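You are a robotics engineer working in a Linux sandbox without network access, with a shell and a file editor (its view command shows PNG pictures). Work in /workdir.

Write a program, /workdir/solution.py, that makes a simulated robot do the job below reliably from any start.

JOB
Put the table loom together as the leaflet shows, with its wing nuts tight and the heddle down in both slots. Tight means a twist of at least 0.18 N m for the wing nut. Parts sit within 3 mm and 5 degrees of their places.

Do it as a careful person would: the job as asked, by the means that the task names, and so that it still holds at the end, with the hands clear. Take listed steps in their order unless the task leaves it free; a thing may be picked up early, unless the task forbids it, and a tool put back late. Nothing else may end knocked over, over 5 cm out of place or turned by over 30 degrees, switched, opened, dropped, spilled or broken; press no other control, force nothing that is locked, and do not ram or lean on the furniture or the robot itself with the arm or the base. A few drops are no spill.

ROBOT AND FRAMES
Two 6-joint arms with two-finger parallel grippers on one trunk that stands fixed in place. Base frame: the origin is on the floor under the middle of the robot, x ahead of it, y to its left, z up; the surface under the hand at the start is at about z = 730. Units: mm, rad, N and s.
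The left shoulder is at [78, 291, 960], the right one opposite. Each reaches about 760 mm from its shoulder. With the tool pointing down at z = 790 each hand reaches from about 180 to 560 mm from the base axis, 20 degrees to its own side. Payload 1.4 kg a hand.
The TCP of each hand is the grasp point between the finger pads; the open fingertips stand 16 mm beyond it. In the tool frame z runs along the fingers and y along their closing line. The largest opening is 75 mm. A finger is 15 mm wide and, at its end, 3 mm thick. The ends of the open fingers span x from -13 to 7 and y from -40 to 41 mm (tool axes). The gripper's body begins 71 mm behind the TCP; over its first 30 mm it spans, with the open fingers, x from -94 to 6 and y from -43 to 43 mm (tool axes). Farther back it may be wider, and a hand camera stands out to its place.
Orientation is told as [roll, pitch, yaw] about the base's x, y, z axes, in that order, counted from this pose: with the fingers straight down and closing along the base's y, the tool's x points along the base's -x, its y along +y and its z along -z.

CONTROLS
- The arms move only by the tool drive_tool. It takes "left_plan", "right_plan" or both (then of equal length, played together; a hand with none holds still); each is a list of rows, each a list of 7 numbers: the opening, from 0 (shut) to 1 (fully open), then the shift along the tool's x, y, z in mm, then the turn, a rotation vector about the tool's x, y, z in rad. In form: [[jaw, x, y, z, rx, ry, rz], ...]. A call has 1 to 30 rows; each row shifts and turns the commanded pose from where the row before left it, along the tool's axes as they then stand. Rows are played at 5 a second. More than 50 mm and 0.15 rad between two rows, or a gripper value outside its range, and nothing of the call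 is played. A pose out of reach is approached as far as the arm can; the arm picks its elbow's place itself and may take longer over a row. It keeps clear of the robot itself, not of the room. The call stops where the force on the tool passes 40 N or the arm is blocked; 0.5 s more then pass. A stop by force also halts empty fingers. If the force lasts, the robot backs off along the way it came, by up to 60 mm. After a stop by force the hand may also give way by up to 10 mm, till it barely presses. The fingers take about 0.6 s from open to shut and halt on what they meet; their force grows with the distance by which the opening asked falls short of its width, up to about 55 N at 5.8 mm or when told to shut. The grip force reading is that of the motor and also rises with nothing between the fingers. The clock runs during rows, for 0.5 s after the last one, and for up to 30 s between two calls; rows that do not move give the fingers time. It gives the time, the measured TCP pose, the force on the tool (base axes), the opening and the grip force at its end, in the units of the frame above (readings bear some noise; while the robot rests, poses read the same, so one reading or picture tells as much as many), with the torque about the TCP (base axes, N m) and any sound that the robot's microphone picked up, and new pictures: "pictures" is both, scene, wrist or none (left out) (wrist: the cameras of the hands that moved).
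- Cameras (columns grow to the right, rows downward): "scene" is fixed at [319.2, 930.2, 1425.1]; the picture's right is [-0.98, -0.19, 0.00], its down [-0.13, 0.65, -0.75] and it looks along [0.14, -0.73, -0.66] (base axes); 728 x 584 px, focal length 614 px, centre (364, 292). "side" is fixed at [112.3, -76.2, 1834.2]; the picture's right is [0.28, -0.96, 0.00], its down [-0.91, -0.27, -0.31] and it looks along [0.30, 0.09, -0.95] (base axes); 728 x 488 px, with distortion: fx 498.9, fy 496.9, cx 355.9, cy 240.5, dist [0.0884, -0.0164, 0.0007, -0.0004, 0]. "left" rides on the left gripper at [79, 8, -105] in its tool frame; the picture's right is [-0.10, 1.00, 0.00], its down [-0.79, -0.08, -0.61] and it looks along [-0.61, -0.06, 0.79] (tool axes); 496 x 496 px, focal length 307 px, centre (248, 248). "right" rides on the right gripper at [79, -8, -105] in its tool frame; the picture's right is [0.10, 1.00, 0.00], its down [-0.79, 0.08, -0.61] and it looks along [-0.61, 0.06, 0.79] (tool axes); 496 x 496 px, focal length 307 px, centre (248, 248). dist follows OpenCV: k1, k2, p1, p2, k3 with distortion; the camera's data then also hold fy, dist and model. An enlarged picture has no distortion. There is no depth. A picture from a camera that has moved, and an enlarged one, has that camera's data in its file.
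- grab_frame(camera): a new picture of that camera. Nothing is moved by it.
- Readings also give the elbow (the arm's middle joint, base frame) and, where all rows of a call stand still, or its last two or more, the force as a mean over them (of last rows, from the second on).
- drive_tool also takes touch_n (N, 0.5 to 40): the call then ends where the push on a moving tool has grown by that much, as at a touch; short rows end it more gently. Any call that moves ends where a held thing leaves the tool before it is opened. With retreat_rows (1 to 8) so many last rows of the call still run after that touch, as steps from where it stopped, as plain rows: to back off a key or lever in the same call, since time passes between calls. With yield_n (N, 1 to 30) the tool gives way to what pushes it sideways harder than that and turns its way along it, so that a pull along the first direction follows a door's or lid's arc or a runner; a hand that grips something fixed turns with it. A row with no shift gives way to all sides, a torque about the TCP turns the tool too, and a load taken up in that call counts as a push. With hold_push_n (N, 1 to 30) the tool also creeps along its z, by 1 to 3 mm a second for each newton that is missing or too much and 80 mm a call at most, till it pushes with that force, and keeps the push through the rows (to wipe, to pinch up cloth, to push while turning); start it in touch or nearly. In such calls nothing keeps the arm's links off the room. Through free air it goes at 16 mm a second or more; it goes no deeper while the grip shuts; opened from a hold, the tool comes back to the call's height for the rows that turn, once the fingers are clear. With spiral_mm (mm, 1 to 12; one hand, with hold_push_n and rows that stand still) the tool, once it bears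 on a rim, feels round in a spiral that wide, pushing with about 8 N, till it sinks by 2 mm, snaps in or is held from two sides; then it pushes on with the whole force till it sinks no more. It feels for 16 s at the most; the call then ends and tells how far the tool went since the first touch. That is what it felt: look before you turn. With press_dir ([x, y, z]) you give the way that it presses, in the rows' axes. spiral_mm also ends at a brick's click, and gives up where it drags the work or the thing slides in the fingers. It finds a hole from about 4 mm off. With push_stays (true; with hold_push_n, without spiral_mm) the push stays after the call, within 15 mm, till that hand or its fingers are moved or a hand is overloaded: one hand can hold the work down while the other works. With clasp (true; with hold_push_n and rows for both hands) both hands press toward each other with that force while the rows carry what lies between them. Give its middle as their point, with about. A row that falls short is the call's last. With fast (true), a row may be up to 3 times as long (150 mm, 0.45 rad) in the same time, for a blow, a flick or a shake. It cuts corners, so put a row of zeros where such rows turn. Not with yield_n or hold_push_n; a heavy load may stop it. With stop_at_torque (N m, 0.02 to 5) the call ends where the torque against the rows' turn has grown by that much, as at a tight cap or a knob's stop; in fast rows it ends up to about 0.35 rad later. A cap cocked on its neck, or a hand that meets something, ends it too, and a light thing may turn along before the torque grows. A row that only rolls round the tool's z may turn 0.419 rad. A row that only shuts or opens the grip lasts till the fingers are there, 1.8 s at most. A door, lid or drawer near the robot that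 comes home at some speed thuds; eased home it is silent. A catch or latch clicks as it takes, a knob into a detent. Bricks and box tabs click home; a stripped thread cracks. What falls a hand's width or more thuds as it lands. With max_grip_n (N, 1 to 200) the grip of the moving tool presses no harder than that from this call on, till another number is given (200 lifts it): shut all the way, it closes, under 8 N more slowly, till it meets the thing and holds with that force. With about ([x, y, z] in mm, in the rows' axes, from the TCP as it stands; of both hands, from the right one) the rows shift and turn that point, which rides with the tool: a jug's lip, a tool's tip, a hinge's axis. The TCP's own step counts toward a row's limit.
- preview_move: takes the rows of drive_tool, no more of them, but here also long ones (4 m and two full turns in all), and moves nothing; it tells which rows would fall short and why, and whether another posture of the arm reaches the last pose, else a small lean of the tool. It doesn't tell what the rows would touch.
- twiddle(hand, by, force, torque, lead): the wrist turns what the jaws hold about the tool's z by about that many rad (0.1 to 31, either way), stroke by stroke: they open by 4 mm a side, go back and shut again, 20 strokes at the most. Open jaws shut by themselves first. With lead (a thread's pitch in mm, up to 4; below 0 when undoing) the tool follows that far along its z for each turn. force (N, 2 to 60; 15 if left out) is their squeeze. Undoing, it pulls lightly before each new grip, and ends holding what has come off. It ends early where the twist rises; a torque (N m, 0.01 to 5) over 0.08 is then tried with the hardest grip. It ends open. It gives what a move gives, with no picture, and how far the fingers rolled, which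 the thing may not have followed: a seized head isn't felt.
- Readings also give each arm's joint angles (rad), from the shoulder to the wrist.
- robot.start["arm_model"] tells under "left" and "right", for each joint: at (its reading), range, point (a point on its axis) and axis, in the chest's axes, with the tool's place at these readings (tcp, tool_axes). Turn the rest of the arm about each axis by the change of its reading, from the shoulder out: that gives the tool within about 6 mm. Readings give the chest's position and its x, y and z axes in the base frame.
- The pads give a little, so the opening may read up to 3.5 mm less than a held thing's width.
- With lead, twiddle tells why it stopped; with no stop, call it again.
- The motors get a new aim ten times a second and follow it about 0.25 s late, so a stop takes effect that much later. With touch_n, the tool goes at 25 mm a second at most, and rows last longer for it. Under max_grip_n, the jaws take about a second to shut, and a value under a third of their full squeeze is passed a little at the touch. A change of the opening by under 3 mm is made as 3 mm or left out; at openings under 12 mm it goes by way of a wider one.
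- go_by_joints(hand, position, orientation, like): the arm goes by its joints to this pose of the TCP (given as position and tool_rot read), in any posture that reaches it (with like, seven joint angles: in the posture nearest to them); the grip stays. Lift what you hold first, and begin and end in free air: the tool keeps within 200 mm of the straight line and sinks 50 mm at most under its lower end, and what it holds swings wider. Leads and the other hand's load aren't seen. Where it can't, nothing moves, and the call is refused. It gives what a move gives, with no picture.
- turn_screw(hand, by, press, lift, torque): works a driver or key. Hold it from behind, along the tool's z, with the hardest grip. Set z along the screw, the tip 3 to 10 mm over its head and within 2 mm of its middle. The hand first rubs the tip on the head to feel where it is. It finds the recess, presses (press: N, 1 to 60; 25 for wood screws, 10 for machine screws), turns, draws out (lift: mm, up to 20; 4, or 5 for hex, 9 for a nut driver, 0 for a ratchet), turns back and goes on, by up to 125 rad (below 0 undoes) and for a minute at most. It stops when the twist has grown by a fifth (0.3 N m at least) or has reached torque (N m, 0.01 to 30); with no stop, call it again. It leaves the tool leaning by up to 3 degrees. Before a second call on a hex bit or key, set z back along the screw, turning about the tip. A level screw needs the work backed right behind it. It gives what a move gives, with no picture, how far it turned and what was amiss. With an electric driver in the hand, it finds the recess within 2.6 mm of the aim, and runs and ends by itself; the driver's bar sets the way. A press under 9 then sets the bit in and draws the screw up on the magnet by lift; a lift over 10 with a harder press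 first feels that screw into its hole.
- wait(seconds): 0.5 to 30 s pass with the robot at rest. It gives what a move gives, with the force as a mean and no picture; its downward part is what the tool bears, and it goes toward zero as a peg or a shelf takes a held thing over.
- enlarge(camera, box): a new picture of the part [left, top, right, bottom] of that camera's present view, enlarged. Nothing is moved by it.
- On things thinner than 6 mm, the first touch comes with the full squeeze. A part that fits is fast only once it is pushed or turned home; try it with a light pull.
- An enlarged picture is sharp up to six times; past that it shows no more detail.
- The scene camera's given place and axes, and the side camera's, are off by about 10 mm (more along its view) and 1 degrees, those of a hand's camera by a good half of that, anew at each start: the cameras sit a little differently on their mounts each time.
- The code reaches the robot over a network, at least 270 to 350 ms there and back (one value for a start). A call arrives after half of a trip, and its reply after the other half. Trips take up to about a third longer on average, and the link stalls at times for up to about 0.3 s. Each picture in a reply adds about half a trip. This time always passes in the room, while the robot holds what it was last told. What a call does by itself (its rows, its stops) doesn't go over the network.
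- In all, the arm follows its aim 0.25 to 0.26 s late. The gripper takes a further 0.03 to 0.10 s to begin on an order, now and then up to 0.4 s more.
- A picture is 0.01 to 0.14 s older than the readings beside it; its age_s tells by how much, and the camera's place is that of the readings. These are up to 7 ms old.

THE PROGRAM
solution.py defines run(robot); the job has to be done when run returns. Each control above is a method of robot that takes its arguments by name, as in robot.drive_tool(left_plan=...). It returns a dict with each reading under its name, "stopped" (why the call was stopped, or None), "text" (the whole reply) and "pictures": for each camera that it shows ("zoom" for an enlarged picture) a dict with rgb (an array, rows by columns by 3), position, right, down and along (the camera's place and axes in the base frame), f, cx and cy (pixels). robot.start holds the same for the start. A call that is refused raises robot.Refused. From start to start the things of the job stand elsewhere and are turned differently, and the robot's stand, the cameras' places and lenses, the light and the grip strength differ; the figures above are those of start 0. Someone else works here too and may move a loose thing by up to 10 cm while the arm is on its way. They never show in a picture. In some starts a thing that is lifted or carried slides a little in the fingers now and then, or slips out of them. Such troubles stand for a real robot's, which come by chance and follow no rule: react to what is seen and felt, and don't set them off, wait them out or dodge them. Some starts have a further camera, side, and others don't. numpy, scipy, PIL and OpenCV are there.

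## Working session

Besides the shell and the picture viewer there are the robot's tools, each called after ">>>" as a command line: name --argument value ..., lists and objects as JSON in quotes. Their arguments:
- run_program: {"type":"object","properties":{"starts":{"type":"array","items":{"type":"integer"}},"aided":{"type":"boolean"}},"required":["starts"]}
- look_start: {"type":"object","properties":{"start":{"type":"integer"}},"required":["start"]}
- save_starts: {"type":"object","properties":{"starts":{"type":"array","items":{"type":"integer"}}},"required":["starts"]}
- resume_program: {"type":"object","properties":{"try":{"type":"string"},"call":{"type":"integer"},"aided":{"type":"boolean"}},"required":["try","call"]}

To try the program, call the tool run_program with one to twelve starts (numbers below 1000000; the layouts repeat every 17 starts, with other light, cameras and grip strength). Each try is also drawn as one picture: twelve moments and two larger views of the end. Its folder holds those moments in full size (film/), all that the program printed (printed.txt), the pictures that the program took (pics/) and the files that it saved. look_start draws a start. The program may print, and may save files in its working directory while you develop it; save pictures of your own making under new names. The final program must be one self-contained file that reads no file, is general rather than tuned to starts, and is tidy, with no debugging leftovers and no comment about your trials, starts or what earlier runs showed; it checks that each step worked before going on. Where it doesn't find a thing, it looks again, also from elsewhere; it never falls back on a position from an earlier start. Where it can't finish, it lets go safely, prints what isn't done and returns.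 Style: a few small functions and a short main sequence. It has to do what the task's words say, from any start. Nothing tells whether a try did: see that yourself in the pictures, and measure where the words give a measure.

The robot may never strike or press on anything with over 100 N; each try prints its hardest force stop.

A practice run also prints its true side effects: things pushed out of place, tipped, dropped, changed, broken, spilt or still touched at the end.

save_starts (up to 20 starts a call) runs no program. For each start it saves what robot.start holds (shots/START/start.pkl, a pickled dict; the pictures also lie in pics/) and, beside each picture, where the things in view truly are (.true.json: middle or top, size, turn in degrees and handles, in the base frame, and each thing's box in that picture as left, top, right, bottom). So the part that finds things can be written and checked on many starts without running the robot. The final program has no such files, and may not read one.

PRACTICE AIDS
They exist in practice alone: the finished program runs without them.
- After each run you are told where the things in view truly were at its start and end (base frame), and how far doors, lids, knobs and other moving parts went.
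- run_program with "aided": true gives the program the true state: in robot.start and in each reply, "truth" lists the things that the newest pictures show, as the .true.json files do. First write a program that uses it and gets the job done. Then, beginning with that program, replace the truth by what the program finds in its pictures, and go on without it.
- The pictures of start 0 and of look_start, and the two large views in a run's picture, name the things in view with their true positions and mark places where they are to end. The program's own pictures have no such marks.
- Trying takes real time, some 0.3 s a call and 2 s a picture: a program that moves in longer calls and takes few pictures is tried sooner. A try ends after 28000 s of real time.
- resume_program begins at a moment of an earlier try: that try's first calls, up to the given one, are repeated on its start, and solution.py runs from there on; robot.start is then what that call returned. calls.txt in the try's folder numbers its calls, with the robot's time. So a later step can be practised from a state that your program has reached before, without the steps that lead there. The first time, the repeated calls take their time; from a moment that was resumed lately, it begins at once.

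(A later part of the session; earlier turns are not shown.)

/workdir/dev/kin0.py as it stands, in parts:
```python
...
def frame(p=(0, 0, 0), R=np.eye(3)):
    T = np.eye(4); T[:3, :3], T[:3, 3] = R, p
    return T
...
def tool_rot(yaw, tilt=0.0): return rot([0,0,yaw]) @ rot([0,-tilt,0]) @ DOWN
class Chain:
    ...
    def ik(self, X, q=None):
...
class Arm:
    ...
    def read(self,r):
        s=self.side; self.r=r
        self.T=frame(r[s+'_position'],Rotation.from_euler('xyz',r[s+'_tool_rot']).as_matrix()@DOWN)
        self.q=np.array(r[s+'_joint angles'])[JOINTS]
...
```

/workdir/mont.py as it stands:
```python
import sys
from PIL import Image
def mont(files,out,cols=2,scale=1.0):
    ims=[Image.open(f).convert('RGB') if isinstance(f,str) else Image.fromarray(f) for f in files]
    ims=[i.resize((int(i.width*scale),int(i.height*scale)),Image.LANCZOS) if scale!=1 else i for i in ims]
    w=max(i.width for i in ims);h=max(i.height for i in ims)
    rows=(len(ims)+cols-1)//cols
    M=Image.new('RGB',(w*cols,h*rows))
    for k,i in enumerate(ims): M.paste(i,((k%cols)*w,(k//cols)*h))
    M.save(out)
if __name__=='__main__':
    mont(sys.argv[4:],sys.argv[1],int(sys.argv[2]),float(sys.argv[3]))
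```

```bash
cd /workdir && cat dev/vis0.py dev/geo.py
```

```text
from scipy.spatial import ConvexHull
def box(x, y, z, r=0.0):
    """Corners of a box given by three ranges; r rounds its edges."""
    c = np.array([(a, b, d) for a in x for b in y for d in z], float)
    if not r: return c
    s = np.sign(c - c.mean(0))
    return c - s * 0.3 * r
def prism(outline, axis, span):
    return np.array([np.insert(np.array(p, float), axis, s) for p in outline for s in span])
def lathe(profile, at=(0, 0), n=20):
    a = np.arange(n) * 2 * np.pi / n
    return np.array([(at[0] + r * np.cos(t), at[1] + r * np.sin(t), z) for r, z in profile for t in a])
def solid_edges(points, step):
    hull = ConvexHull(points); eq = hull.equations; out = []
    for i, (tri, near) in enumerate(zip(hull.simplices, hull.neighbors)):
        for k, j in enumerate(near):
            if j > i and eq[i, :3] @ eq[j, :3] < 0.9999:
                a, b = points[np.delete(tri, k)]
                length = np.linalg.norm(b - a); n = max(1, round(length / step))
                out += [np.r_[a + (b - a) * (t + 0.5) / n, (b - a) / length, eq[i, :3], eq[j, :3], min(1, length / step)] for t in range(n)]
    return np.unique(eq.round(4), axis=0), np.array(out)
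class Shape:
    def __init__(self, solids, holes=(), step=3.0, plain=()):
        made = [solid_edges(s, step) for s in list(solids) + list(plain)]
        self.planes = [m[0] for m in made]
        self.corners = list(solids) + list(plain)
        rows = [m[1] for m in made[:len(solids)]]
        for k, e in enumerate(rows):
            for j, P in enumerate(self.planes):
                if j != k:
                    depth = (e[:, :3] @ P[:, :3].T + P[:, 3])
                    inside = depth.max(1) < 0.02
                    flush = ((np.abs(depth) < 0.02) & ((e[:, 6:9] @ P[:, :3].T > 0.9) | (e[:, 9:12] @ P[:, :3].T > 0.9))).any(1)
                    e = e[~(inside & (flush | (depth.max(1) < -0.02)))]
            rows[k] = e
        for x, y, z, r in holes:
            a = np.arange(16) * np.pi / 8; c, s, o = np.cos(a), np.sin(a), np.zeros(16)
            rows.append(np.c_[x + r * c, y + r * s, z + o, -s, c, o, o, o, o + 1, o, o, o - 1, o + 1])
        e = np.vstack(rows)
        self.p, self.t, self.n1, self.n2, self.w = e[:, :3], e[:, 3:6], e[:, 6:9], e[:, 9:12], e[:, 12]
        self.sharp = (self.n1 * self.n2).sum(1) < 0.8
    def hides(self, eye, p, margin=0.0):
        d = p - eye; hit = np.zeros(len(p), bool); end = 1 - 1.0 / np.linalg.norm(d, axis=1)
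        for P in self.planes:
            den = d @ P[:, :3].T; num = margin - (P[:, :3] @ eye + P[:, 3])
            t = num / np.where(np.abs(den) < 1e-9, 1e-9, den)
            enter = np.where(den < 0, t, 0).max(1); leave = np.where(den >= 0, t, np.inf).min(1)
            hit |= enter < np.minimum(leave - 1e-3, end)
        return hit
class View:
    def __init__(self, pic, pose):
        self.pose, self.f, self.c = pose, pic['f'], np.array([pic['cx'], pic['cy']]) - 0.5
        self.rgb = pic['rgb']; self.size = np.array(self.rgb.shape[1::-1])
        img = cv2.GaussianBlur(self.rgb.astype(np.float32), (0, 0), 0.9)
        self.level = cv2.GaussianBlur(img.mean(2), (0, 0), 2.5) + 12
        self.gx = cv2.Sobel(img, cv2.CV_32F, 1, 0, scale=0.125); self.gy = cv2.Sobel(img, cv2.CV_32F, 0, 1, scale=0.125)
        self.maps = {}
    def project(self, p):
        c = apply(inv(self.pose), p)
        return c[..., :2] / np.maximum(c[..., 2:], 1e-3) * self.f + self.c
    def edge_maps(self, blur):
        if blur not in self.maps:
            out = []
            for a in np.arange(8) * np.pi / 8:
                n = np.linalg.norm(self.gx * np.float32(np.cos(a)) + self.gy * np.float32(np.sin(a)), axis=2)
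                out.append(n)
            out = np.array(out); g = np.maximum(out - 1.5 * np.roll(out, 4, 0), 0) / self.level
            g = g * g / (g * g + 0.05 ** 2)
            k = np.ones((2 * blur + 1,) * 2, np.uint8)
            self.maps[blur] = np.array([np.pad(cv2.GaussianBlur(cv2.dilate(m, k), (0, 0), blur * 0.7 + 0.3), 1, constant_values=0.2) for m in g])
        return self.maps[blur]
def pic_pose(p):
    return frame(p['position'], Rotation.from_matrix(np.array([p['right'], p['down'], p['along']]).T).as_matrix())
def twist(d): return frame(d[:3], rot(d[3:]))
def untwist(T): return np.r_[T[:3, 3], rotvec(T)]
def outline(view, shape, T, others):
    eye = apply(inv(T), view.pose[:3, 3]); d = eye - shape.p
    f1, f2 = (d * shape.n1).sum(1) > 0, (d * shape.n2).sum(1) > 0
    u = view.project(apply(T, shape.p))
    i = np.flatnonzero(((f1 != f2) | (f1 & shape.sharp)) & (u > 3).all(1) & (u < view.size - 4).all(1))
    i = i[~shape.hides(eye, shape.p[i])]
    for s, X, margin in others:
        i = i[~s.hides(apply(inv(X), view.pose[:3, 3]), apply(inv(X) @ T, shape.p[i]), margin)]
    return i, shape.w[i] * np.where(f1 != f2, 1.0, 0.5)[i]
def image_motion(view, shape, T, i, pivot):
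    p = apply(T, shape.p[i]); u = view.project(p)
    t = view.project(p + 0.1 * shape.t[i] @ T[:3, :3].T) - u
    t /= np.linalg.norm(t, axis=1)[:, None] + 1e-12
    local = apply(inv(pivot), p); eps = np.array([1e-2] * 3 + [1e-4] * 3)
    J = np.stack([(view.project(apply(pivot @ twist(e), local)) - u) / e.sum() for e in np.diag(eps)], 2)
    return u, np.c_[-t[:, 1], t[:, 0]], J
def find_edges(view, u, n, reach):
    s = np.arange(-int(2.5 * reach) - 2, int(2.5 * reach) + 3)
    at = (u[:, None] + s[:, None] * n[:, None]).astype(np.float32)
    gx, gy, level = (cv2.remap(m, at, None, cv2.INTER_CUBIC) for m in (view.gx, view.gy, view.level))
    nx, ny = n[:, 0, None, None], n[:, 1, None, None]
    g = np.linalg.norm(gx * nx + gy * ny, axis=2); across = np.linalg.norm(gy * nx - gx * ny, axis=2)
    a, b, c = g[:, :-2], g[:, 1:-1], g[:, 2:]
    off = s[1:-1] + 0.5 * (a - c) / np.minimum(a - 2 * b + c, -1e-6)
    strength = np.maximum(b - across[:, 1:-1], 0) / np.maximum(level[:, 1:-1], 12) * ((b >= a) & (b > c))
    w = strength ** 2 / (strength ** 2 + 0.04 ** 2)
    best = (w * np.sqrt(strength) / (1 + (off / reach) ** 2)).argmax(1); r = np.arange(len(u))
    return np.where(w[r, best] > 0, off[r, best], 0), w[r, best]
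def coarse(views, shape, T, sigma, pivot, others):
    rng = np.random.default_rng(0); data = []
    for v in views:
        i, w = outline(v, shape, T, others); k = rng.permutation(len(i))[:250]
        if len(k):
            u, n, J = image_motion(v, shape, T, i[k], pivot)
            data.append((v, u, np.round(np.arctan2(n[:, 1], n[:, 0]) * 8 / np.pi).astype(int) % 8, J, w[k]))
    if not data: return T
    d = rng.normal(size=(2500, 6)); d[0] = 0
    J = np.vstack([x[3].reshape(-1, 6) for x in data]) * sigma; H = J.T @ J / len(J)
    for blur in (4, 4, 2, 1):
        score = -0.004 * (d * d).sum(1)
        for v, u, k, J, w in data:
            at = np.clip(np.rint(u + (J.reshape(-1, 6) @ (d * sigma).T).T.reshape(len(d), -1, 2)).astype(int) + 1, 0, v.size + 1)
            score += v.edge_maps(blur)[k, at[..., 1], at[..., 0]] @ w / w.sum() / len(data)
        top = d[np.argsort(-score)[:20]]
        L = np.linalg.cholesky(np.linalg.inv(H * 6 / (1.2 * blur) ** 2 + 4 * np.eye(6)))
        d = np.vstack([top, np.repeat(top, 50, 0) + rng.normal(size=(1000, 6)) @ L.T])
    return pivot @ twist(top[0] * sigma) @ inv(pivot) @ T
def fit(views, shape, T0, sigma, pivot=None, others=(), search=True, reaches=(5, 4, 3, 2, 2, 1.5, 1.2, 1, 1)):
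    pivot = T0 if pivot is None else pivot; sigma = np.asarray(sigma, float)
    T = coarse(views, shape, T0, sigma, pivot, others) if search else T0
    for it, reach in enumerate(reaches):
        if it % 3 == 0: seen = [outline(v, shape, T, others) for v in views]
        H = np.diag(sigma ** -2); g = -H @ untwist(inv(pivot) @ T @ inv(T0) @ pivot); hit = total = 1e-9; res = []
        for v, (i, w0) in zip(views, seen):
            if len(i):
                u, n, J = image_motion(v, shape, T, i, pivot); J = np.einsum('ij,ijk->ik', n, J)
                off, w = find_edges(v, u, n, reach)
                w = w * w0 / (1 + (off / reach) ** 2) ** 2
                H = H + (J.T * w) @ J / reach ** 2; g = g + (J.T * w) @ off / reach ** 2
                hit += w.sum(); total += w0.sum(); res.append((u, n, off, w, i))
        T = pivot @ twist(np.linalg.solve(H, g)) @ inv(pivot) @ T
    return T, dict(quality=hit / total if total > 1 else 0, count=total, H=H, res=res)
def draw(view, items, others=(), scale=1):
    img = cv2.resize(view.rgb, None, fx=scale, fy=scale, interpolation=cv2.INTER_CUBIC)
    for k, (shape, T) in enumerate(items):
        i, w = outline(view, shape, T, others)
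        for u in (view.project(apply(T, shape.p[i])) + 0.5) * scale - 0.5:
            cv2.circle(img, tuple(np.rint(u * 8).astype(int)), 7, [(0, 255, 0), (255, 0, 255), (0, 255, 255)][k % 3], -1, cv2.LINE_AA, 3)
    return img
exec(open('/workdir/dev/kin0.py').read()); exec(open('/workdir/dev/vis0.py').read())
import sys; sys.path.insert(0,'/workdir')
from mont import mont
def bed(H=14,bx=105,by=85,br=3,top=79,tip=1.8,cone=2.5,px=65,py=-40,pr=3,ph=12,r=2,W=130,D=110):
    s=[box((-W,W),(-D,D),(0,H),r)]
    s+=[lathe([(br,H-1),(br,top-cone),(tip,top)],(a*bx,b*by),16) for a in(-1,1) for b in(-1,1)]
    s+=[lathe([(pr,H-1),(pr,H+ph-2.5),(pr-1.3,H+ph)],(a*px,py),12) for a in(-1,1)]
    return Shape(s,step=4)
import inspect
from scipy.spatial import cKDTree
def refine(build, obs, free, rounds=4, fixed={}, psig=1.5, search=False):
    """obs: list of dict(views,T,sigma,pivot,others,kw)"""
    P={k:v.default for k,v in inspect.signature(build).parameters.items()}; P.update(fixed)
    for rd in range(rounds):
        cache={}
        def shapes(kw):
            key=str(kw)
            if key not in cache:
                S=build(**{**P,**kw}); Ds=[]
                for k in free:
                    S2=build(**{**P,**kw,k:P[k]+0.02})
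                    d,j=cKDTree(np.c_[S2.p,np.abs(S2.t)*3]).query(np.c_[S.p,np.abs(S.t)*3])
                    D=S2.p[j]-S.p; D-=S.t*(D*S.t).sum(1)[:,None]; D[np.linalg.norm(D,axis=1)>0.1]=0
                    Ds.append(D/0.02)
                cache[key]=S,np.array(Ds)
            return cache[key]
        n=len(free); HH=np.eye(n)/psig**2; gg=np.zeros(n); qs=[]
        for o in obs:
            S,Ds=shapes(o.get('kw',{}))
            T0=o['T']; piv=o.get('pivot',T0)
            T,info=fit(o['views'],S,o.get('Tf',T0),o['sigma'],piv,o.get('others',()),search=search and rd==0,reaches=(5,4,3,2,2,1.5) if rd<rounds-2 else (2,1.5,1.2))
            o['Tf']=T; o['S']=S; o['q']=info['quality']; qs.append(info['quality'])
            if len(info['res'])!=len(o['views']): continue
            H=np.zeros((6+n,6+n)); g=np.zeros(6+n); sg=np.array(o['sigma'],float)
            H[:6,:6]=np.diag(sg**-2); g[:6]=-H[:6,:6]@untwist(inv(piv)@T@inv(T0)@piv)
            for v,(u,nn,off,w,i) in zip(o['views'],info['res']):
                u,nn,J=image_motion(v,S,T,i,piv); J=np.einsum('ij,ijk->ik',nn,J)
                reach=3 if rd<rounds-2 else 1.5
                off,w=find_edges(v,u,nn,reach); w=w*S.w[i]/(1+(off/reach)**2)**2
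                Jp=np.stack([((v.project(apply(T,S.p[i]+0.01*D[i]))-u)*nn).sum(1)/0.01 for D in Ds],1)
                A=np.c_[J,Jp]; H+=(A.T*w)@A; g+=(A.T*w)@off
            K=np.linalg.solve(H[:6,:6],H[:6,6:]).T
            HH+=H[6:,6:]-K@H[:6,6:]; gg+=g[6:]-K@g[:6]
        d=np.linalg.solve(HH,gg)
        for k,x in zip(free,d): P[k]=round(P[k]+x,2)
    print('q',np.round(np.mean(qs),3),', '.join(f'{k}={P[k]}' for k in free))
    return P
def fingers(gap=75,x0=2,xb=-2,zt=16,t0=2.8,xk=-10,zk=13,x1=0,z1=-6,t1=9,x2=2,z2=-48,t2=24,xi=4,x3=-60,z3=-47):
    out=[]
    for s in(-1,1):
        tip=[(x0,0,zt),(x0-1,t0,zt),(xb,0,zt),(xb,t0,zt),(xk,0,zk),(xk,t0,zk),(x1,t1,z1),(x0+(xi-x0)*(zt-z1)/(zt+56),0,z1)]
        xm=xk+(x3-xk)*(z1-zk)/(z3-zk)
        tip+=[(xm,0,z1),(xm+8,t1*0.8,z1)]
        body=tip[-4:]+[(x2,t2,z2),(xi,0,-56),(x2,t2+3,-56),(x3,0,z3),(x3,0,-56),(x3+8,t2*0.8,-56)]
        out+=[np.array([(x,s*(gap/2+t),z) for x,t,z in b]) for b in(tip,body)]
    return Shape(out,step=1.5,plain=[box((-94,3),(-75,75),(-80,-55))])
def rail(L=100,W=12,H=20,hx=85,hr=3.6,dx=15,dr=3,top=32):
    return Shape([box((-L,L),(-W,W),(0,H))]+[lathe([(dr,H-1),(dr,top-2.5),(dr-1.2,top)],(a*dx,0),12) for a in(-1,1)],[(a*hx,0,H,hr) for a in(-1,1)])
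def beam(L=120,W=13,H=16,hx=105,hr=3.6,tx=68,tw=3,top=23):
    return Shape([box((-L,L),(-W,W),(0,H))],[(a*hx,0,H,hr) for a in(-1,1)],plain=[box((-tx,tx),(-tw,tw),(H-1,top))])
def riser(R=12,H=14,hr=3.6):
    return Shape([lathe([(R,0),(R,H)],n=32)],[(0,0,H,hr)],step=2)
def block(L=25,W=11,H1=26,top=42,xo=19,s=4.5,xs=7,zs=39,sb=26):
    return Shape([box((-L,L),(-W,W),(0,sb))]+[prism([(a*s,sb-1),(a*L,sb-1),(a*L,H1),(a*xo,top),(a*xs,top),(a*s,zs)],1,(-W,W)) for a in(-1,1)],step=2)
def nut(R=7.5,R2=6,H=9,hr=3.2,w=1.6,a0=2,x1=12,z1=4,x2=16.5,z2=12,x3=15.5,z3=18,x4=11.5,z4=17,z5=9):
    return Shape([lathe([(R,0),(R2,H)],n=24)]+[prism([(a*5,a0),(a*x1,z1),(a*x2,z2),(a*x3,z3),(a*x4,z4),(a*5.5,z5)],1,(-w,w)) for a in(-1,1)],[(0,0,H,hr)],step=1.2)
def shuttle(L=78,W=13,H=16,x1=60,wo=8,wi=4,s=3.8,xs=61,yx=36,yw=14,top=17):
    return Shape([box((-xs,xs),(-W,W),(0,H)),box((-yx,yx),(-yw,yw),(0,top))]+[prism([(a*(x1-8),b*s),(a*(x1-8),b*W),(a*x1,b*W),(a*L,b*wo),(a*L,b*wi)],2,(0,H)) for a in(-1,1) for b in(-1,1)],step=2.5)
def heddle(L=116,T=4,top=68,zb=54,px=92,pi=83,t=3,lo=10):
    return Shape([box((-L,L),(-T,T),(zb,top),1.5)]+[box(sorted((a*pi,a*px)),(-t,t),(0,zb+1)) for a in(-1,1)]+[box((-pi-1,pi+1),(-t,t),(0,lo))],plain=[box((-pi,pi),(-1,1),(0,zb))])
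def stand(L=80,W=22,H=8,cx=60,cl=7,c0=4.5,c1=17,ct=26):
    return Shape([box((-L,L),(-W,W),(0,H),1.5)]+[box((a*cx-cl,a*cx+cl),sorted((b*c0,b*c1)),(H-1,ct),1.5) for a in(-1,1) for b in(-1,1)])
FING=fingers(0,x0=3.97, zt=18.73, t0=4.01, xk=-10.74, zk=14.51, x1=7.38, z1=-12.3, t1=5.92, x2=9.04, z2=-47.24, t2=18.7, xi=10.87, x3=-52.52)
```

View /workdir/start0/pics/000_scene.png

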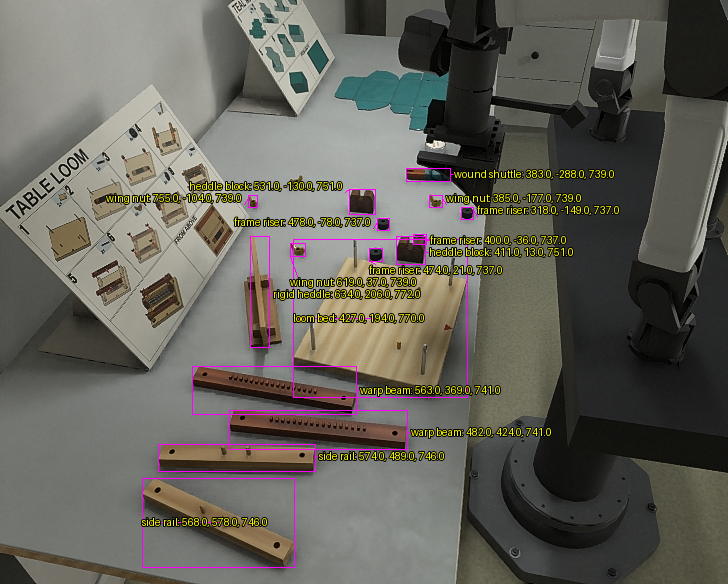

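```bash
cd /workdir && python3 - <<'E'
import json,glob,pickle,numpy as np
print(open(glob.glob('shots/0/pics/*scene.true.json')[0]).read()[:900])
ab={'loom bed':'BED','rigid heddle':'HED','warp beam':'Be','side rail':'Ra','wing nut':'N','frame riser':'r','heddle block':'bl','wound shuttle':'Sh'}
for s in range(17):
    th={}
    for f in glob.glob(f'shots/{s}/pics/*.true.json'):
        d=json.load(open(f)); d=d['things'] if isinstance(d,dict) else d
        for t in d:
            p=t.get('middle') or t.get('top'); th[(t['name'],round(p[0]),round(p[1]))]=t
    print(s,' '.join(f"{ab.get(k[0],k[0])}({k[1]},{k[2]}{','+str(round(t.get('turn',t.get('turn_deg',0)))) if ab.get(k[0]) in('BED','HED','Be','Ra','Sh') else ''})" for k,t in sorted(th.items())))
E
```

```text
{"time_s": 0.0, "things": [{"name": "loom bed", "centre": [427.0, 194.0, 770.0], "size": [260.0, 220.0, 79.0], "yaw": -96.0, "tilt": 0, "foot_top_z": [730.0, 809.0], "box": [293, 239, 467, 397]}, {"name": "frame riser", "centre": [474.0, 21.0, 737.0], "size": [24.0, 23.0, 14.0], "yaw": 82.0, "tilt": 0, "foot_top_z": [730.0, 744.0], "box": [369, 248, 382, 261]}, {"name": "frame riser", "centre": [318.0, -149.0, 737.0], "size": [24.0, 23.0, 14.0], "yaw": 143.0, "tilt": 0, "foot_top_z": [730.0, 744.0], "box": [461, 207, 473, 219]}, {"name": "frame riser", "centre": [478.0, -78.0, 737.0], "size": [24.0, 23.0, 14.0], "yaw": -104.0, "tilt": 0, "foot_top_z": [730.0, 744.0], "box": [377, 218, 389, 230]}, {"name": "frame riser", "centre": [400.0, -36.0, 737.0], "size": [24.0, 23.0, 14.0], "yaw": -21.0, "tilt": 0, "foot_top_z": [730.0, 744.0], "box": [413, 234, 426, 244]}, {"name": "side rail", "cTraceback (most recent call last):
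  File "<stdin>", line 9, in <module>
TypeError: 'NoneType' object is not subscriptable
```

```bash
cd /workdir && cat dev/t3.py | head -60; ls runs/006_start15 runs/006_start15/pics | head -60; cat runs/008_start1/printed.txt | tail -30 | cut -c1-400
```

```text
def run(robot):
    np.set_printoptions(precision=2,suppress=True,linewidth=200)
    arms=[Arm(robot,'left'),Arm(robot,'right')]; log=[]
    rng=np.random.default_rng(0)
    dead=np.array([4,12,8,6,8,7])*1e-3
    for a in arms:
        s=1 if a.side=='left' else -1
        ch=a.chain; aim=ch.at.copy()
        def go(qs,**k):
            nonlocal aim
            r=a.play([ch.fk(q) for q in qs],start=ch.fk(aim),**k); aim=qs[-1]; return r
        def line(q,n): return [aim+(q-aim)*(i+1)/n for i in range(n)]
        def err(X): return np.r_[a.T[:3,3]-X[:3,3],57*rotvec(a.T[:3,:3]@X[:3,:3].T)]
        def wig(q,A,n): return [q+dead*(-1)**k*x for k,x in enumerate(np.linspace(A,0.4,n))]+[q]
        for mode in ('wig1.5','wig1.1','sign'):
            E=[];N=[];Dn=[]
            for t in range(6):
                X=frame([rng.uniform(280,470),s*rng.uniform(50,300),880],tool_rot(rng.uniform(-.7,.7)-s*0.4)); q=ch.ik(X)
                if q is None: continue
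                go(line(q,16)+wig(q,2,8)); es=[err(X)]
                for it in range(4):
                    e=ch.ik(X,a.q)-ch.ik(a.T,a.q)
                    if mode[:3]=='wig': go(wig(aim+0.9*e,float(mode[3:]),6))
                    else:
                        if it==0: side=np.zeros(6)
                        new=np.where(np.abs(e)>0.0008,np.sign(e),side)
                        go([aim+0.9*e+(new-side)*dead*0.7]*2); side=new
                    es.append(err(X))
                E.append([[np.linalg.norm(e[:2]),abs(e[2]),np.abs(e[3:]).max()] for e in es])
                X0=a.T.copy(); dq=ch.ik(frame([0,0,-6])@X0,a.q)-ch.ik(X0,a.q)
                if mode=='sign':
                    new=np.where(np.abs(dq)>0.001,np.sign(dq),side); b=aim+(new-side)*dead*0.7
                    go([b+dq*k/4 for k in range(5)])
                else: go([aim+dq*k/8+dead*(-1)**k*(1.0 if mode=='wig1.5' else 0.7) for k in range(1,9)]+[aim+dq])
                Dn.append(err(frame([0,0,-6])@X0))
            print(a.side,mode,'xy,z,deg per iter',np.sqrt((np.array(E)**2).mean(0)).T,'descent rms',np.sqrt((np.array(Dn)**2).mean(0)))
        q0=ch.ik(frame([450,s*500,1000],tool_rot(0,0.5))) if s<0 else ch.ik(frame([330,330,1000],tool_rot(1.2,0.5)))
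        go(line(q0,25)+[q0]*2)
        for jaw in (0,0.3,0.6,1):
            a.jaw=jaw; r=go([q0]*5,pictures='wrist'); p=r['pictures'][a.side]
            z=robot.enlarge(camera=a.side,box=[138,170,358,390])['pictures']['zoom']
            log.append(dict(side=a.side,pics=[p,z],T=a.T,gap=r[a.side+'_finger_gap']))
    pickle.dump(log,open('log.pkl','wb'))
runs/006_start15:
calls.txt
film
film.png
log.pkl
pics
printed.txt
solution.py

runs/006_start15/pics:
000_left.json
000_left.png
000_right.json
000_right.png
000_scene.json
000_scene.png
000_side.json
000_side.png
004_scene.json
004_scene.png
005_side.json
005_side.png
007_zoom.json
007_zoom.png
008_zoom.json
008_zoom.png
011_zoom.json
011_zoom.png
012_zoom.json
012_zoom.png
016_zoom.json
016_zoom.png
017_zoom.json
017_zoom.png
020_left.json
020_left.png
021_zoom.json
021_zoom.png
022_left.json
022_left.png
023_zoom.json
023_zoom.png
025_left.json
025_left.png
026_zoom.json
026_zoom.png
027_left.json
027_left.png
028_zoom.json
028_zoom.png
033_right.json
033_right.png
034_zoom.json
034_zoom.png
035_right.json
035_right.png
036_zoom.json
036_zoom.png
037_right.json
037_right.png
left wig1.5 xy,z,deg per iter [[1.01 0.81 1.52 1.32 0.78]
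 [0.41 0.57 1.27 0.69 0.79]
 [0.3  0.25 0.3  0.29 0.18]] descent rms [1.23 0.68 2.73 0.16 0.3  0.26]
left wig1.1 xy,z,deg per iter [[1.85 0.59 1.17 1.2  0.85]
 [1.01 1.15 0.91 1.6  0.93]
 [0.45 0.24 0.22 0.22 0.19]] descent rms [1.08 0.9  2.42 0.19 0.29 0.1 ]
left sign xy,z,deg per iter [[1.49 0.87 1.03 1.46 0.64]
 [0.96 0.83 0.92 0.48 1.03]
 [0.55 0.17 0.24 0.35 0.26]] descent rms [1.08 0.64 1.91 0.14 0.26 0.09]
right wig1.5 xy,z,deg per iter [[1.08 0.68 0.57 0.92 0.71]
 [1.33 0.91 1.   1.33 0.88]
 [0.26 0.14 0.22 0.19 0.24]] descent rms [1.04 0.75 1.99 0.12 0.19 0.15]
right wig1.1 xy,z,deg per iter [[1.14 1.08 0.91 0.73 1.17]
 [2.54 1.64 0.73 0.91 1.41]
 [0.2  0.31 0.15 0.21 0.29]] descent rms [1.29 0.97 2.47 0.19 0.34 0.1 ]
right sign xy,z,deg per iter [[1.35 0.84 0.72 0.94 0.79]
 [2.13 0.99 0.75 0.79 1.06]
 [0.31 0.25 0.18 0.18 0.2 ]] descent rms [0.7  0.41 2.43 0.1  0.25 0.09]
```

```bash
cd /workdir && cat > dev/layouts.py <<'E'
import json,glob,pickle,numpy as np,sys
ab={'loom bed':'BED','rigid heddle':'HED','warp beam':'Be','side rail':'Ra','wing nut':'N','frame riser':'r','heddle block':'bl','wound shuttle':'Sh'}
def things(s):
    th={}
    for f in glob.glob(f'/workdir/shots/{s}/pics/*.true.json'):
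        for t in json.load(open(f))['things']:
            p=t['centre']; th[(t['name'],round(p[0]),round(p[1]))]=t
    return th
if __name__=='__main__':
  for s in (map(int,sys.argv[1:]) if sys.argv[1:] else range(17)):
    print(s,' '.join(f"{ab.get(k[0],k[0])}({k[1]},{k[2]}{','+str(round(t['yaw'])) if ab.get(k[0]) in('BED','HED','Be','Ra','Sh') else ''})" for k,t in sorted(things(s).items())))
E
python3 dev/layouts.py
```

```text
0 r(318,-149) r(400,-36) r(474,21) r(478,-78) bl(411,13) bl(531,-130) BED(427,194,-96) HED(634,206,-67) Ra(568,578,-103) Ra(574,489,-81) Be(482,424,4) Be(563,369,-1) N(385,-177) N(619,37) N(755,-104) Sh(383,-288,-173)
1 r(298,-141) r(306,-360) r(359,-117) r(411,-158) bl(313,-254) bl(572,-3) BED(339,69,-16) HED(557,154,-79) Ra(332,377,84) Ra(366,479,66) Be(347,267,1) Be(385,316,3) N(378,-410) N(502,-311) N(516,-131) Sh(560,-278,-91)
2 r(383,-45) r(402,-237) r(438,3) r(482,-211) bl(308,-22) bl(390,-130) BED(322,173,-5) HED(533,147,-101) Ra(307,497,-87) Ra(413,589,-63) Be(348,445,0) Be(358,378,-178) N(204,-159) N(220,-15) N(266,-277) Sh(551,-76,-75)
3 r(282,-224) r(303,-335) r(449,-236) r(517,-111) bl(265,-105) bl(648,155) BED(388,97,-99) HED(584,77,-84) Ra(379,411,-109) Ra(419,514,78) Be(443,281,179) Be(562,325,0) N(316,-103) N(354,-251) N(552,-318) Sh(611,-165,1)
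4 r(263,290) r(279,-237) r(483,-50) r(547,-78) bl(285,121) bl(630,-129) BED(432,161,-89) HED(609,185,-92) Ra(460,499,-92) Ra(564,562,-79) Be(403,445,1) Be(533,382,-5) N(388,-96) N(412,-139) N(482,-185) Sh(547,-214,79)
5 r(306,-256) r(319,56) r(353,-341) r(368,-198) bl(446,-193) bl(523,-296) BED(467,0,-89) HED(637,22,-82) Ra(401,440,96) Ra(462,366,-98) Be(519,291,-2) Be(562,194,6) N(413,-282) N(685,-340) N(691,-231) Sh(619,-227,-92)
6 r(327,-237) r(376,-371) r(642,-385) r(644,-197) bl(366,-303) bl(377,-184) BED(476,27,-89) HED(672,26,-110) Ra(442,403,-115) Ra(458,298,91) Be(417,210,-3) Be(646,341,-85) N(315,-126) N(610,-282) N(652,-124) Sh(494,-203,171)
7 r(233,-81) r(241,-342) r(345,-237) r(456,-203) bl(379,-125) bl(519,-189) BED(386,69,-92) HED(543,63,-89) Ra(379,262,-95) Ra(399,327,81) Be(385,478,-169) Be(562,331,-82) N(281,-209) N(596,-183) N(612,-72) Sh(490,-324,-130)
8 r(246,-337) r(291,-373) r(338,-194) r(614,-227) bl(400,-393) bl(697,-129) BED(346,69,-83) HED(539,127,-76) Ra(468,488,-69) Ra(477,388,-79) Be(321,260,-3) Be(360,320,-2) N(263,-145) N(518,-92) N(562,-168) Sh(397,-113,-6)
9 r(387,-123) r(422,-313) r(463,-203) r(723,-122) bl(372,-177) bl(536,-133) BED(453,116,108) HED(673,199,-74) Ra(474,520,-78) Ra(476,440,-86) Be(479,332,0) Be(553,391,0) N(478,-346) N(478,-102) N(503,-194) Sh(638,-32,91)
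10 r(266,68) r(313,-268) r(454,-280) r(509,-255) bl(306,-105) bl(662,-15) BED(420,125,-90) HED(583,121,-91) Ra(378,486,-92) Ra(405,431,-89) Be(384,382,3) Be(409,310,-169) N(258,163) N(385,-190) N(669,208) Sh(577,-149,-76)
11 r(345,-224) r(363,-425) r(445,-287) r(476,-215) bl(451,-357) bl(604,-97) BED(453,-14,87) HED(659,39,-94) Ra(408,297,-82) Ra(640,315,-92) Be(472,219,-4) Be(475,155,-2) N(301,-305) N(386,-274) N(394,-226) Sh(642,-253,-164)
12 r(428,-265) r(457,-151) r(502,-228) r(624,21) bl(354,-66) bl(567,-135) BED(471,119,-94) HED(648,208,-88) Ra(511,482,-108) Ra(524,565,-97) Be(465,380,-3) Be(474,326,-2) N(386,-133) N(403,-61) N(553,-48) Sh(647,-200,74)
13 r(373,74) r(452,-360) r(492,-408) r(794,-228) bl(489,-256) bl(504,-141) BED(522,100,-93) HED(689,73,-91) Ra(518,391,-87) Ra(613,474,-98) Be(531,337,-2) Be(558,273,-4) N(371,-29) N(418,-293) N(442,-91) Sh(644,-217,-77)
14 r(324,-314) r(420,-362) r(459,-159) r(561,-145) bl(394,-441) bl(449,-248) BED(470,25,-90) HED(653,46,-83) Ra(484,385,-92) Ra(500,328,-93) Be(502,453,179) Be(553,246,-6) N(321,43) N(365,-248) N(717,-155) Sh(591,-227,-163)
15 r(273,-96) r(347,-183) r(411,-207) r(438,-367) bl(222,-25) bl(275,-285) BED(370,89,-90) HED(536,145,-80) Ra(313,493,-91) Ra(352,393,-88) Be(337,330,-7) Be(361,267,0) N(302,-401) N(366,-125) N(417,-144) Sh(542,-187,-55)
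16 r(205,-284) r(263,-406) r(400,-135) r(537,-98) bl(218,-167) bl(611,87) BED(345,61,1) HED(534,73,-96) Ra(300,329,94) Ra(523,414,-76) Be(353,228,-2) Be(370,277,1) N(360,-316) N(382,-365) N(429,-218) Sh(538,-321,-60)
```

```bash
cd /workdir && python3 - <<'E'
exec(open('dev/kin0.py').read())
st=pickle.load(open('shots/0/start.pkl','rb'))
ch=Chain(st,'right'); print(ch.range.T, ch.at); print(ch.point, ch.axis); print(ch.tool)
print([k for k in st])
for tilt in (-30,-15,0,15,30):
    out=[]
    for r in range(100,560,40):
        zs=[z for z in range(740,1300,20) if ch.ik(frame([60+r,-300,z],tool_rot(0,np.radians(tilt)))) is not None]
        out.append(f"{r}:{min(zs)}-{max(zs)}" if zs else f"{r}:-")
    print(tilt,' '.join(out))
E
```

```text
[[-2.58 -1.54  0.03 -1.54  0.03 -2.06]
 [ 3.02  2.06  3.05  1.54  3.11  2.06]] [-0.45  0.1   1.69  1.35  1.59 -0.45]
[[  60.22 -299.98  919.  ]
 [  78.22 -308.77  959.9 ]
 [ 100.83 -319.76 1222.7 ]
 [ 327.47 -430.27 1228.5 ]
 [ 363.08 -447.65 1154.5 ]
 [ 327.37 -430.87 1119.2 ]] [[ 0.    0.    1.  ]
 [ 0.44  0.9   0.  ]
 [ 0.44  0.9   0.  ]
 [ 0.44  0.9   0.  ]
 [-0.9   0.44 -0.  ]
 [-0.01 -0.01 -1.  ]]
[[  -1.      0.     -0.01  282.57]
 [   0.      1.     -0.01 -432.69]
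 [   0.01   -0.01   -1.    988.4 ]
 [   0.      0.      0.      1.  ]]
['stopped', 'text', 'clock', 'left_position', 'left_tool_rot', 'left_force', 'left_wrist_torque', 'left_finger_gap', 'left_gripper_force', 'left_joint angles', 'left_elbow', 'right_position', 'right_tool_rot', 'right_force', 'right_wrist_torque', 'right_finger_gap', 'right_gripper_force', 'right_joint angles', 'right_elbow', 'chest position', 'chest axes', 'pictures', 'arm_model']
-30 100:740-940 140:740-940 180:740-940 220:740-920 260:740-900 300:740-860 340:740-800 380:- 420:- 460:- 500:- 540:-
-15 100:740-980 140:740-980 180:740-980 220:740-980 260:740-960 300:740-940 340:740-920 380:740-880 420:740-800 460:- 500:- 540:-
0 100:740-1000 140:740-1020 180:740-1020 220:740-1020 260:740-1020 300:740-1020 340:740-1000 380:740-980 420:740-940 460:740-880 500:- 540:-
15 100:780-1020 140:740-1060 180:740-1060 220:740-1080 260:740-1080 300:740-1080 340:740-1080 380:740-1060 420:740-1040 460:740-1000 500:740-940 540:740-840
30 100:820-1080 140:820-1100 180:780-1120 220:740-1140 260:740-1160 300:740-1160 340:740-1140 380:740-1140 420:740-1120 460:740-1100 500:740-1040 540:740-1000
```

```bash
cd /workdir && python3 mont.py tmp/a.png 6 0.5 $(for s in 0 1 2 3 4 5 6 7 8 9 10 11; do echo shots/$s/pics/000_left.png shots/$s/pics/000_right.png; done)
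```

```text
(no output)
```

View /workdir/tmp/a.png

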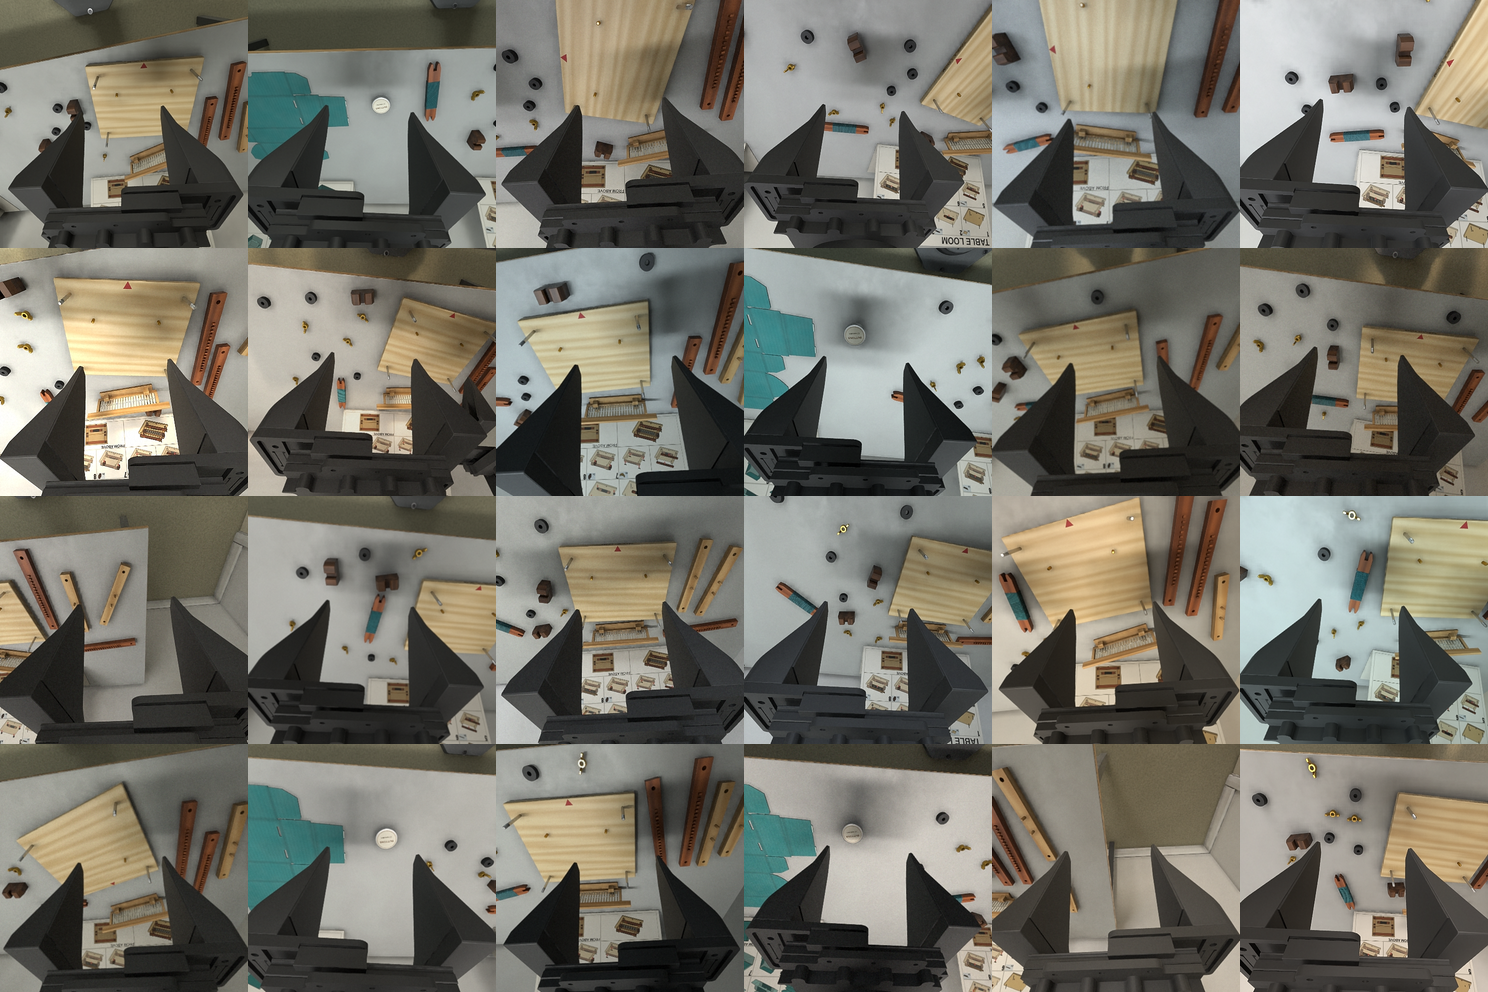

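```bash
cd /workdir && wc -l dev/g*.py && grep -l campose dev/g*.py && cat dev/g4.py && head -c 2500 dev/g5.py
```

```text
   10 dev/g1.py
   11 dev/g2.py
   28 dev/g3.py
   13 dev/g4.py
   23 dev/g5.py
   27 dev/g6.py
   39 dev/g7.py
   73 dev/geo.py
  224 total
dev/g5.py
dev/g7.py
exec(open('/workdir/dev/geo.py').read())
import glob
obs=[]
for f in sorted(glob.glob('/workdir/shots/*/start.pkl'))[:14]:
    st=pickle.load(open(f,'rb'))
    for side in('left','right'):
        T=frame(st[side+'_position'],Rotation.from_euler('xyz',st[side+'_tool_rot']).as_matrix()@DOWN)
        p=st['pictures'][side]; v=View(p,inv(T)@pic_pose(p))
        obs.append(dict(views=[v],T=np.eye(4),sigma=[3,3,3,.007,.007,.007],pivot=v.pose))
P=refine(fingers,obs,['x0','zt','t0','xk','zk','x1','z1','t1','x2','z2','t2','xi','x3'],rounds=6,search=True)
E=np.array([untwist(inv(o['pivot'])@o['Tf']@o['pivot']) for o in obs])*[1,1,1,57,57,57]
print(E.mean(0),E.std(0)); print(np.c_[E,[o['q'] for o in obs]][:12])
mont([draw(o['views'][0],[(o['S'],o['Tf'])],scale=2)[380:800] for o in obs[:4]],'/workdir/tmp/a.png',2,0.8)
exec(open('/workdir/dev/geo.py').read())
import glob
obs=[];meta=[]
for f in sorted(glob.glob('/workdir/runs/005_*/log.pkl')):
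    D=pickle.load(open(f,'rb')); b=D['bed']; T0=frame([*b['centre'][:2],730],rot([0,0,np.radians(b['yaw'])]))
    S=bed()
    for k,l in enumerate(D['log']):
        v=View(l['pic'],pic_pose(l['pic'])); oth=[(FING,l['T'],4)]
        best=None
        for tr in range(4):
            Ti=T0 if tr==0 else l['T']@twist(np.random.normal(size=6)*[6,6,6,.03,.03,.03])@inv(l['T'])@T0
            T,info=fit([v],S,Ti,[8,8,8,.04,.04,.04],pivot=l['T'],others=oth)
            if best is None or info['quality']>best[1]: best=T,info['quality']
            if best[1]>0.55: break
        v.maps={}
        if best[1]>0.45: obs.append(dict(views=[v],T=best[0],sigma=[8,8,8,.04,.04,.04],pivot=l['T'],others=oth)); meta.append((f,k,T0))
    print(f,len(obs))
P=refine(bed,obs[::3],['H','bx','by','br','top','tip','px','py','pr','ph','r'],rounds=5)
S=bed(**P); out=[]
for o,m in zip(obs,meta):
    T,info=fit(o['views'],S,o['T'],o['sigma'],o['pivot'],o['others'],search=False)
    out.append((m[0],m[1],m[2]@inv(T)@o['views'][0].pose,o['views'][0].pose,info['quality']))
pickle.dump(out,open('/workdir/tmp/campose.pkl','wb'))
```

```bash
cd /workdir && cat dev/g7.py
```

```text
exec(open('/workdir/dev/geo.py').read())
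from scipy.optimize import least_squares
C=pickle.load(open('/workdir/tmp/campose.pkl','rb'))
def torques(ch,q):
    L=ch.links(q); T=L[-1]@ch.tool
    pts=[apply(L[1],(ch.point[1]+ch.point[2])/2),apply(L[2],(ch.point[2]+ch.point[3])/2),apply(L[3],ch.point[4]),apply(T,[-44,0,-100])]
    m=[1.2,1.0,0.5,1.0]; first=[1,2,3,5]; out=np.zeros(6)
    for j in range(6):
        a=L[j][:3,:3]@ch.axis[j]; p=apply(L[j],ch.point[j])
        for c,mm,f in zip(pts,m,first):
            if j<=f: out[j]+=a@np.cross((c-p)/1000,[0,0,-9.8*mm])
    return out
for f in sorted(set(c[0] for c in C)):
    D=pickle.load(open(f,'rb'))
    for side in('left','right'):
        ch=Chain(D['start'],side)
        rows=[(D['log'][k],true,nom,D['log'][k-1]) for ff,k,true,nom,q in C if ff==f and D['log'][k]['side']==side and q>0.6]
        tq=np.array([torques(ch,l['q']) for l,_,_,_ in rows])
        dirn=np.array([np.sign(l['q']-p['q']) for l,_,_,p in rows])
        def res(x,mode):
            r=[]
            for (l,true,nom,_),t,dr in zip(rows,tq,dirn):
                dq=x[:6].copy()
                if 'c' in mode: dq+=x[18:24]*t
                if 'b' in mode: dq+=x[24:30]*np.tanh(t/0.05)
                if 'h' in mode: dq+=x[30:36]*dr
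                if 'g' in mode: dq+=x[36:42]*(l['q']-ch.at)
                T=ch.fk(l['q']+dq)@inv(ch.fk(l['q']))@l['T']
                M=inv(l['T'])@nom@twist(x[6:12])
                W=twist(x[12:18]) if 'w' in mode else frame([x[12],x[13],0])
                e=untwist(inv(W@T)@true@inv(M)); r.append(e*[1,1,1,200,200,200])
            pr=x/np.r_[[.05]*6,4,4,6,.008,.008,.008,[2,2,2,.005,.005,.01],[.02]*6,[.02]*6,[.01]*6,[.02]*6]
            return np.r_[np.ravel(r),pr*0.7]
        print(f[-16:-8],side,len(rows))
        for mode in('w','wc','wcb','wcbh','wcbhg'):
            s=least_squares(res,np.zeros(42),args=(mode,),loss='soft_l1',x_scale=np.r_[[.01]*6,1,1,1,.01,.01,.01,1,1,1,.01,.01,.01,[.01]*24]); e=s.fun[:-42].reshape(-1,6)/[1,1,1,3.5,3.5,3.5]
            print('  ',mode.ljust(6),np.sqrt((e**2).mean(0)))
            if mode=='wcbhg':
                x=s.x; print('     off',x[:6]*57,'mount',x[6:12]*[1,1,1,57,57,57],'W',x[12:18]*[1,1,1,57,57,57]); print('     c',x[18:24]*57,'b',x[24:30]*57,'h',x[30:36]*57,'g',x[36:]*57)
```

```bash
cd /workdir && cat runs/006_start15/pics/021_zoom.json; echo; cat runs/006_start15/pics/020_left.json; echo; python3 - <<'E'
import pickle
st=pickle.load(open('shots/0/start.pkl','rb'))
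print(st['arm_model']['right']); print({k:v for k,v in st['pictures']['right'].items() if k!='rgb'}); print(st['right_position'],st['right_tool_rot'],st['right_joint angles'])
E
sed -n 18,24p runs/006_start15/calls.txt | cut -c1-300
```

```text
{"position": [295.5, 208.1, 1024.7], "right": [0.119, 0.9929, 0.0025], "down": [0.7746, -0.0945, 0.6253], "along": [0.6211, -0.0724, -0.7803], "f": 691.8, "cx": 241.2, "cy": 234.5, "age_s": 0.024}
{"position": [295.5, 208.1, 1024.7], "right": [0.119, 0.9929, 0.0026], "down": [0.7746, -0.0945, 0.6253], "along": [0.6211, -0.0724, -0.7804], "f": 306.8, "cx": 248.0, "cy": 248.0, "age_s": 0.042}
{'at': [-0.45413, 0.09547, 0.0, 1.69262, 1.35211, 1.58685, -0.45064], 'range': [[-2.58309, 3.01942], [-1.53589, 2.05949], [0.0, 0.0], [0.03491, 3.05433], [-1.53589, 1.53589], [0.03491, 3.10669], [-2.05949, 2.05949]], 'point': [[60.0, -300.0, -40.9], [78.0, -308.8, 0.0], [78.0, -308.8, 0.0], [100.6, -319.8, 262.8], [327.2, -430.4, 268.6], [362.8, -447.8, 194.6], [327.1, -431.0, 159.3]], 'axis': [[0.0, 0.0, 1.0], [0.4387, 0.8987, 0.0], [0.0, 0.0, 0.0], [0.4387, 0.8987, 0.0], [0.4387, 0.8987, 0.0], [-0.8987, 0.4387, -0.0013], [-0.0058, -0.0149, -0.9999]], 'slides': [False, False, False, False, False, False, False], 'tcp': [282.3, -432.8, 28.5], 'tool_axes': [[-1.0, 0.0035, 0.0058], [0.0034, 0.9999, -0.015], [-0.0058, -0.0149, -0.9999]]}
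{'position': array([ 204. , -438.6, 1093.6]), 'right': array([-0.0941,  0.9954, -0.0141]), 'down': array([0.7922, 0.0834, 0.6045]), 'along': array([ 0.603 ,  0.0457, -0.7965]), 'f': 306.8, 'cx': 248.0, 'cy': 248.0, 'age_s': 0.026}
[282.5, -432.7, 988.5] [-0.016, 0.005, -0.004] [-0.454, 0.096, 0.0, 1.693, 1.353, 1.587, -0.45]
18 37.8 s drive_tool
19 38.2 s enlarge
20 40.5 s drive_tool
21 41.0 s enlarge
22 43.1 s drive_tool
23 43.6 s enlarge
24 47.2 s drive_tool
```

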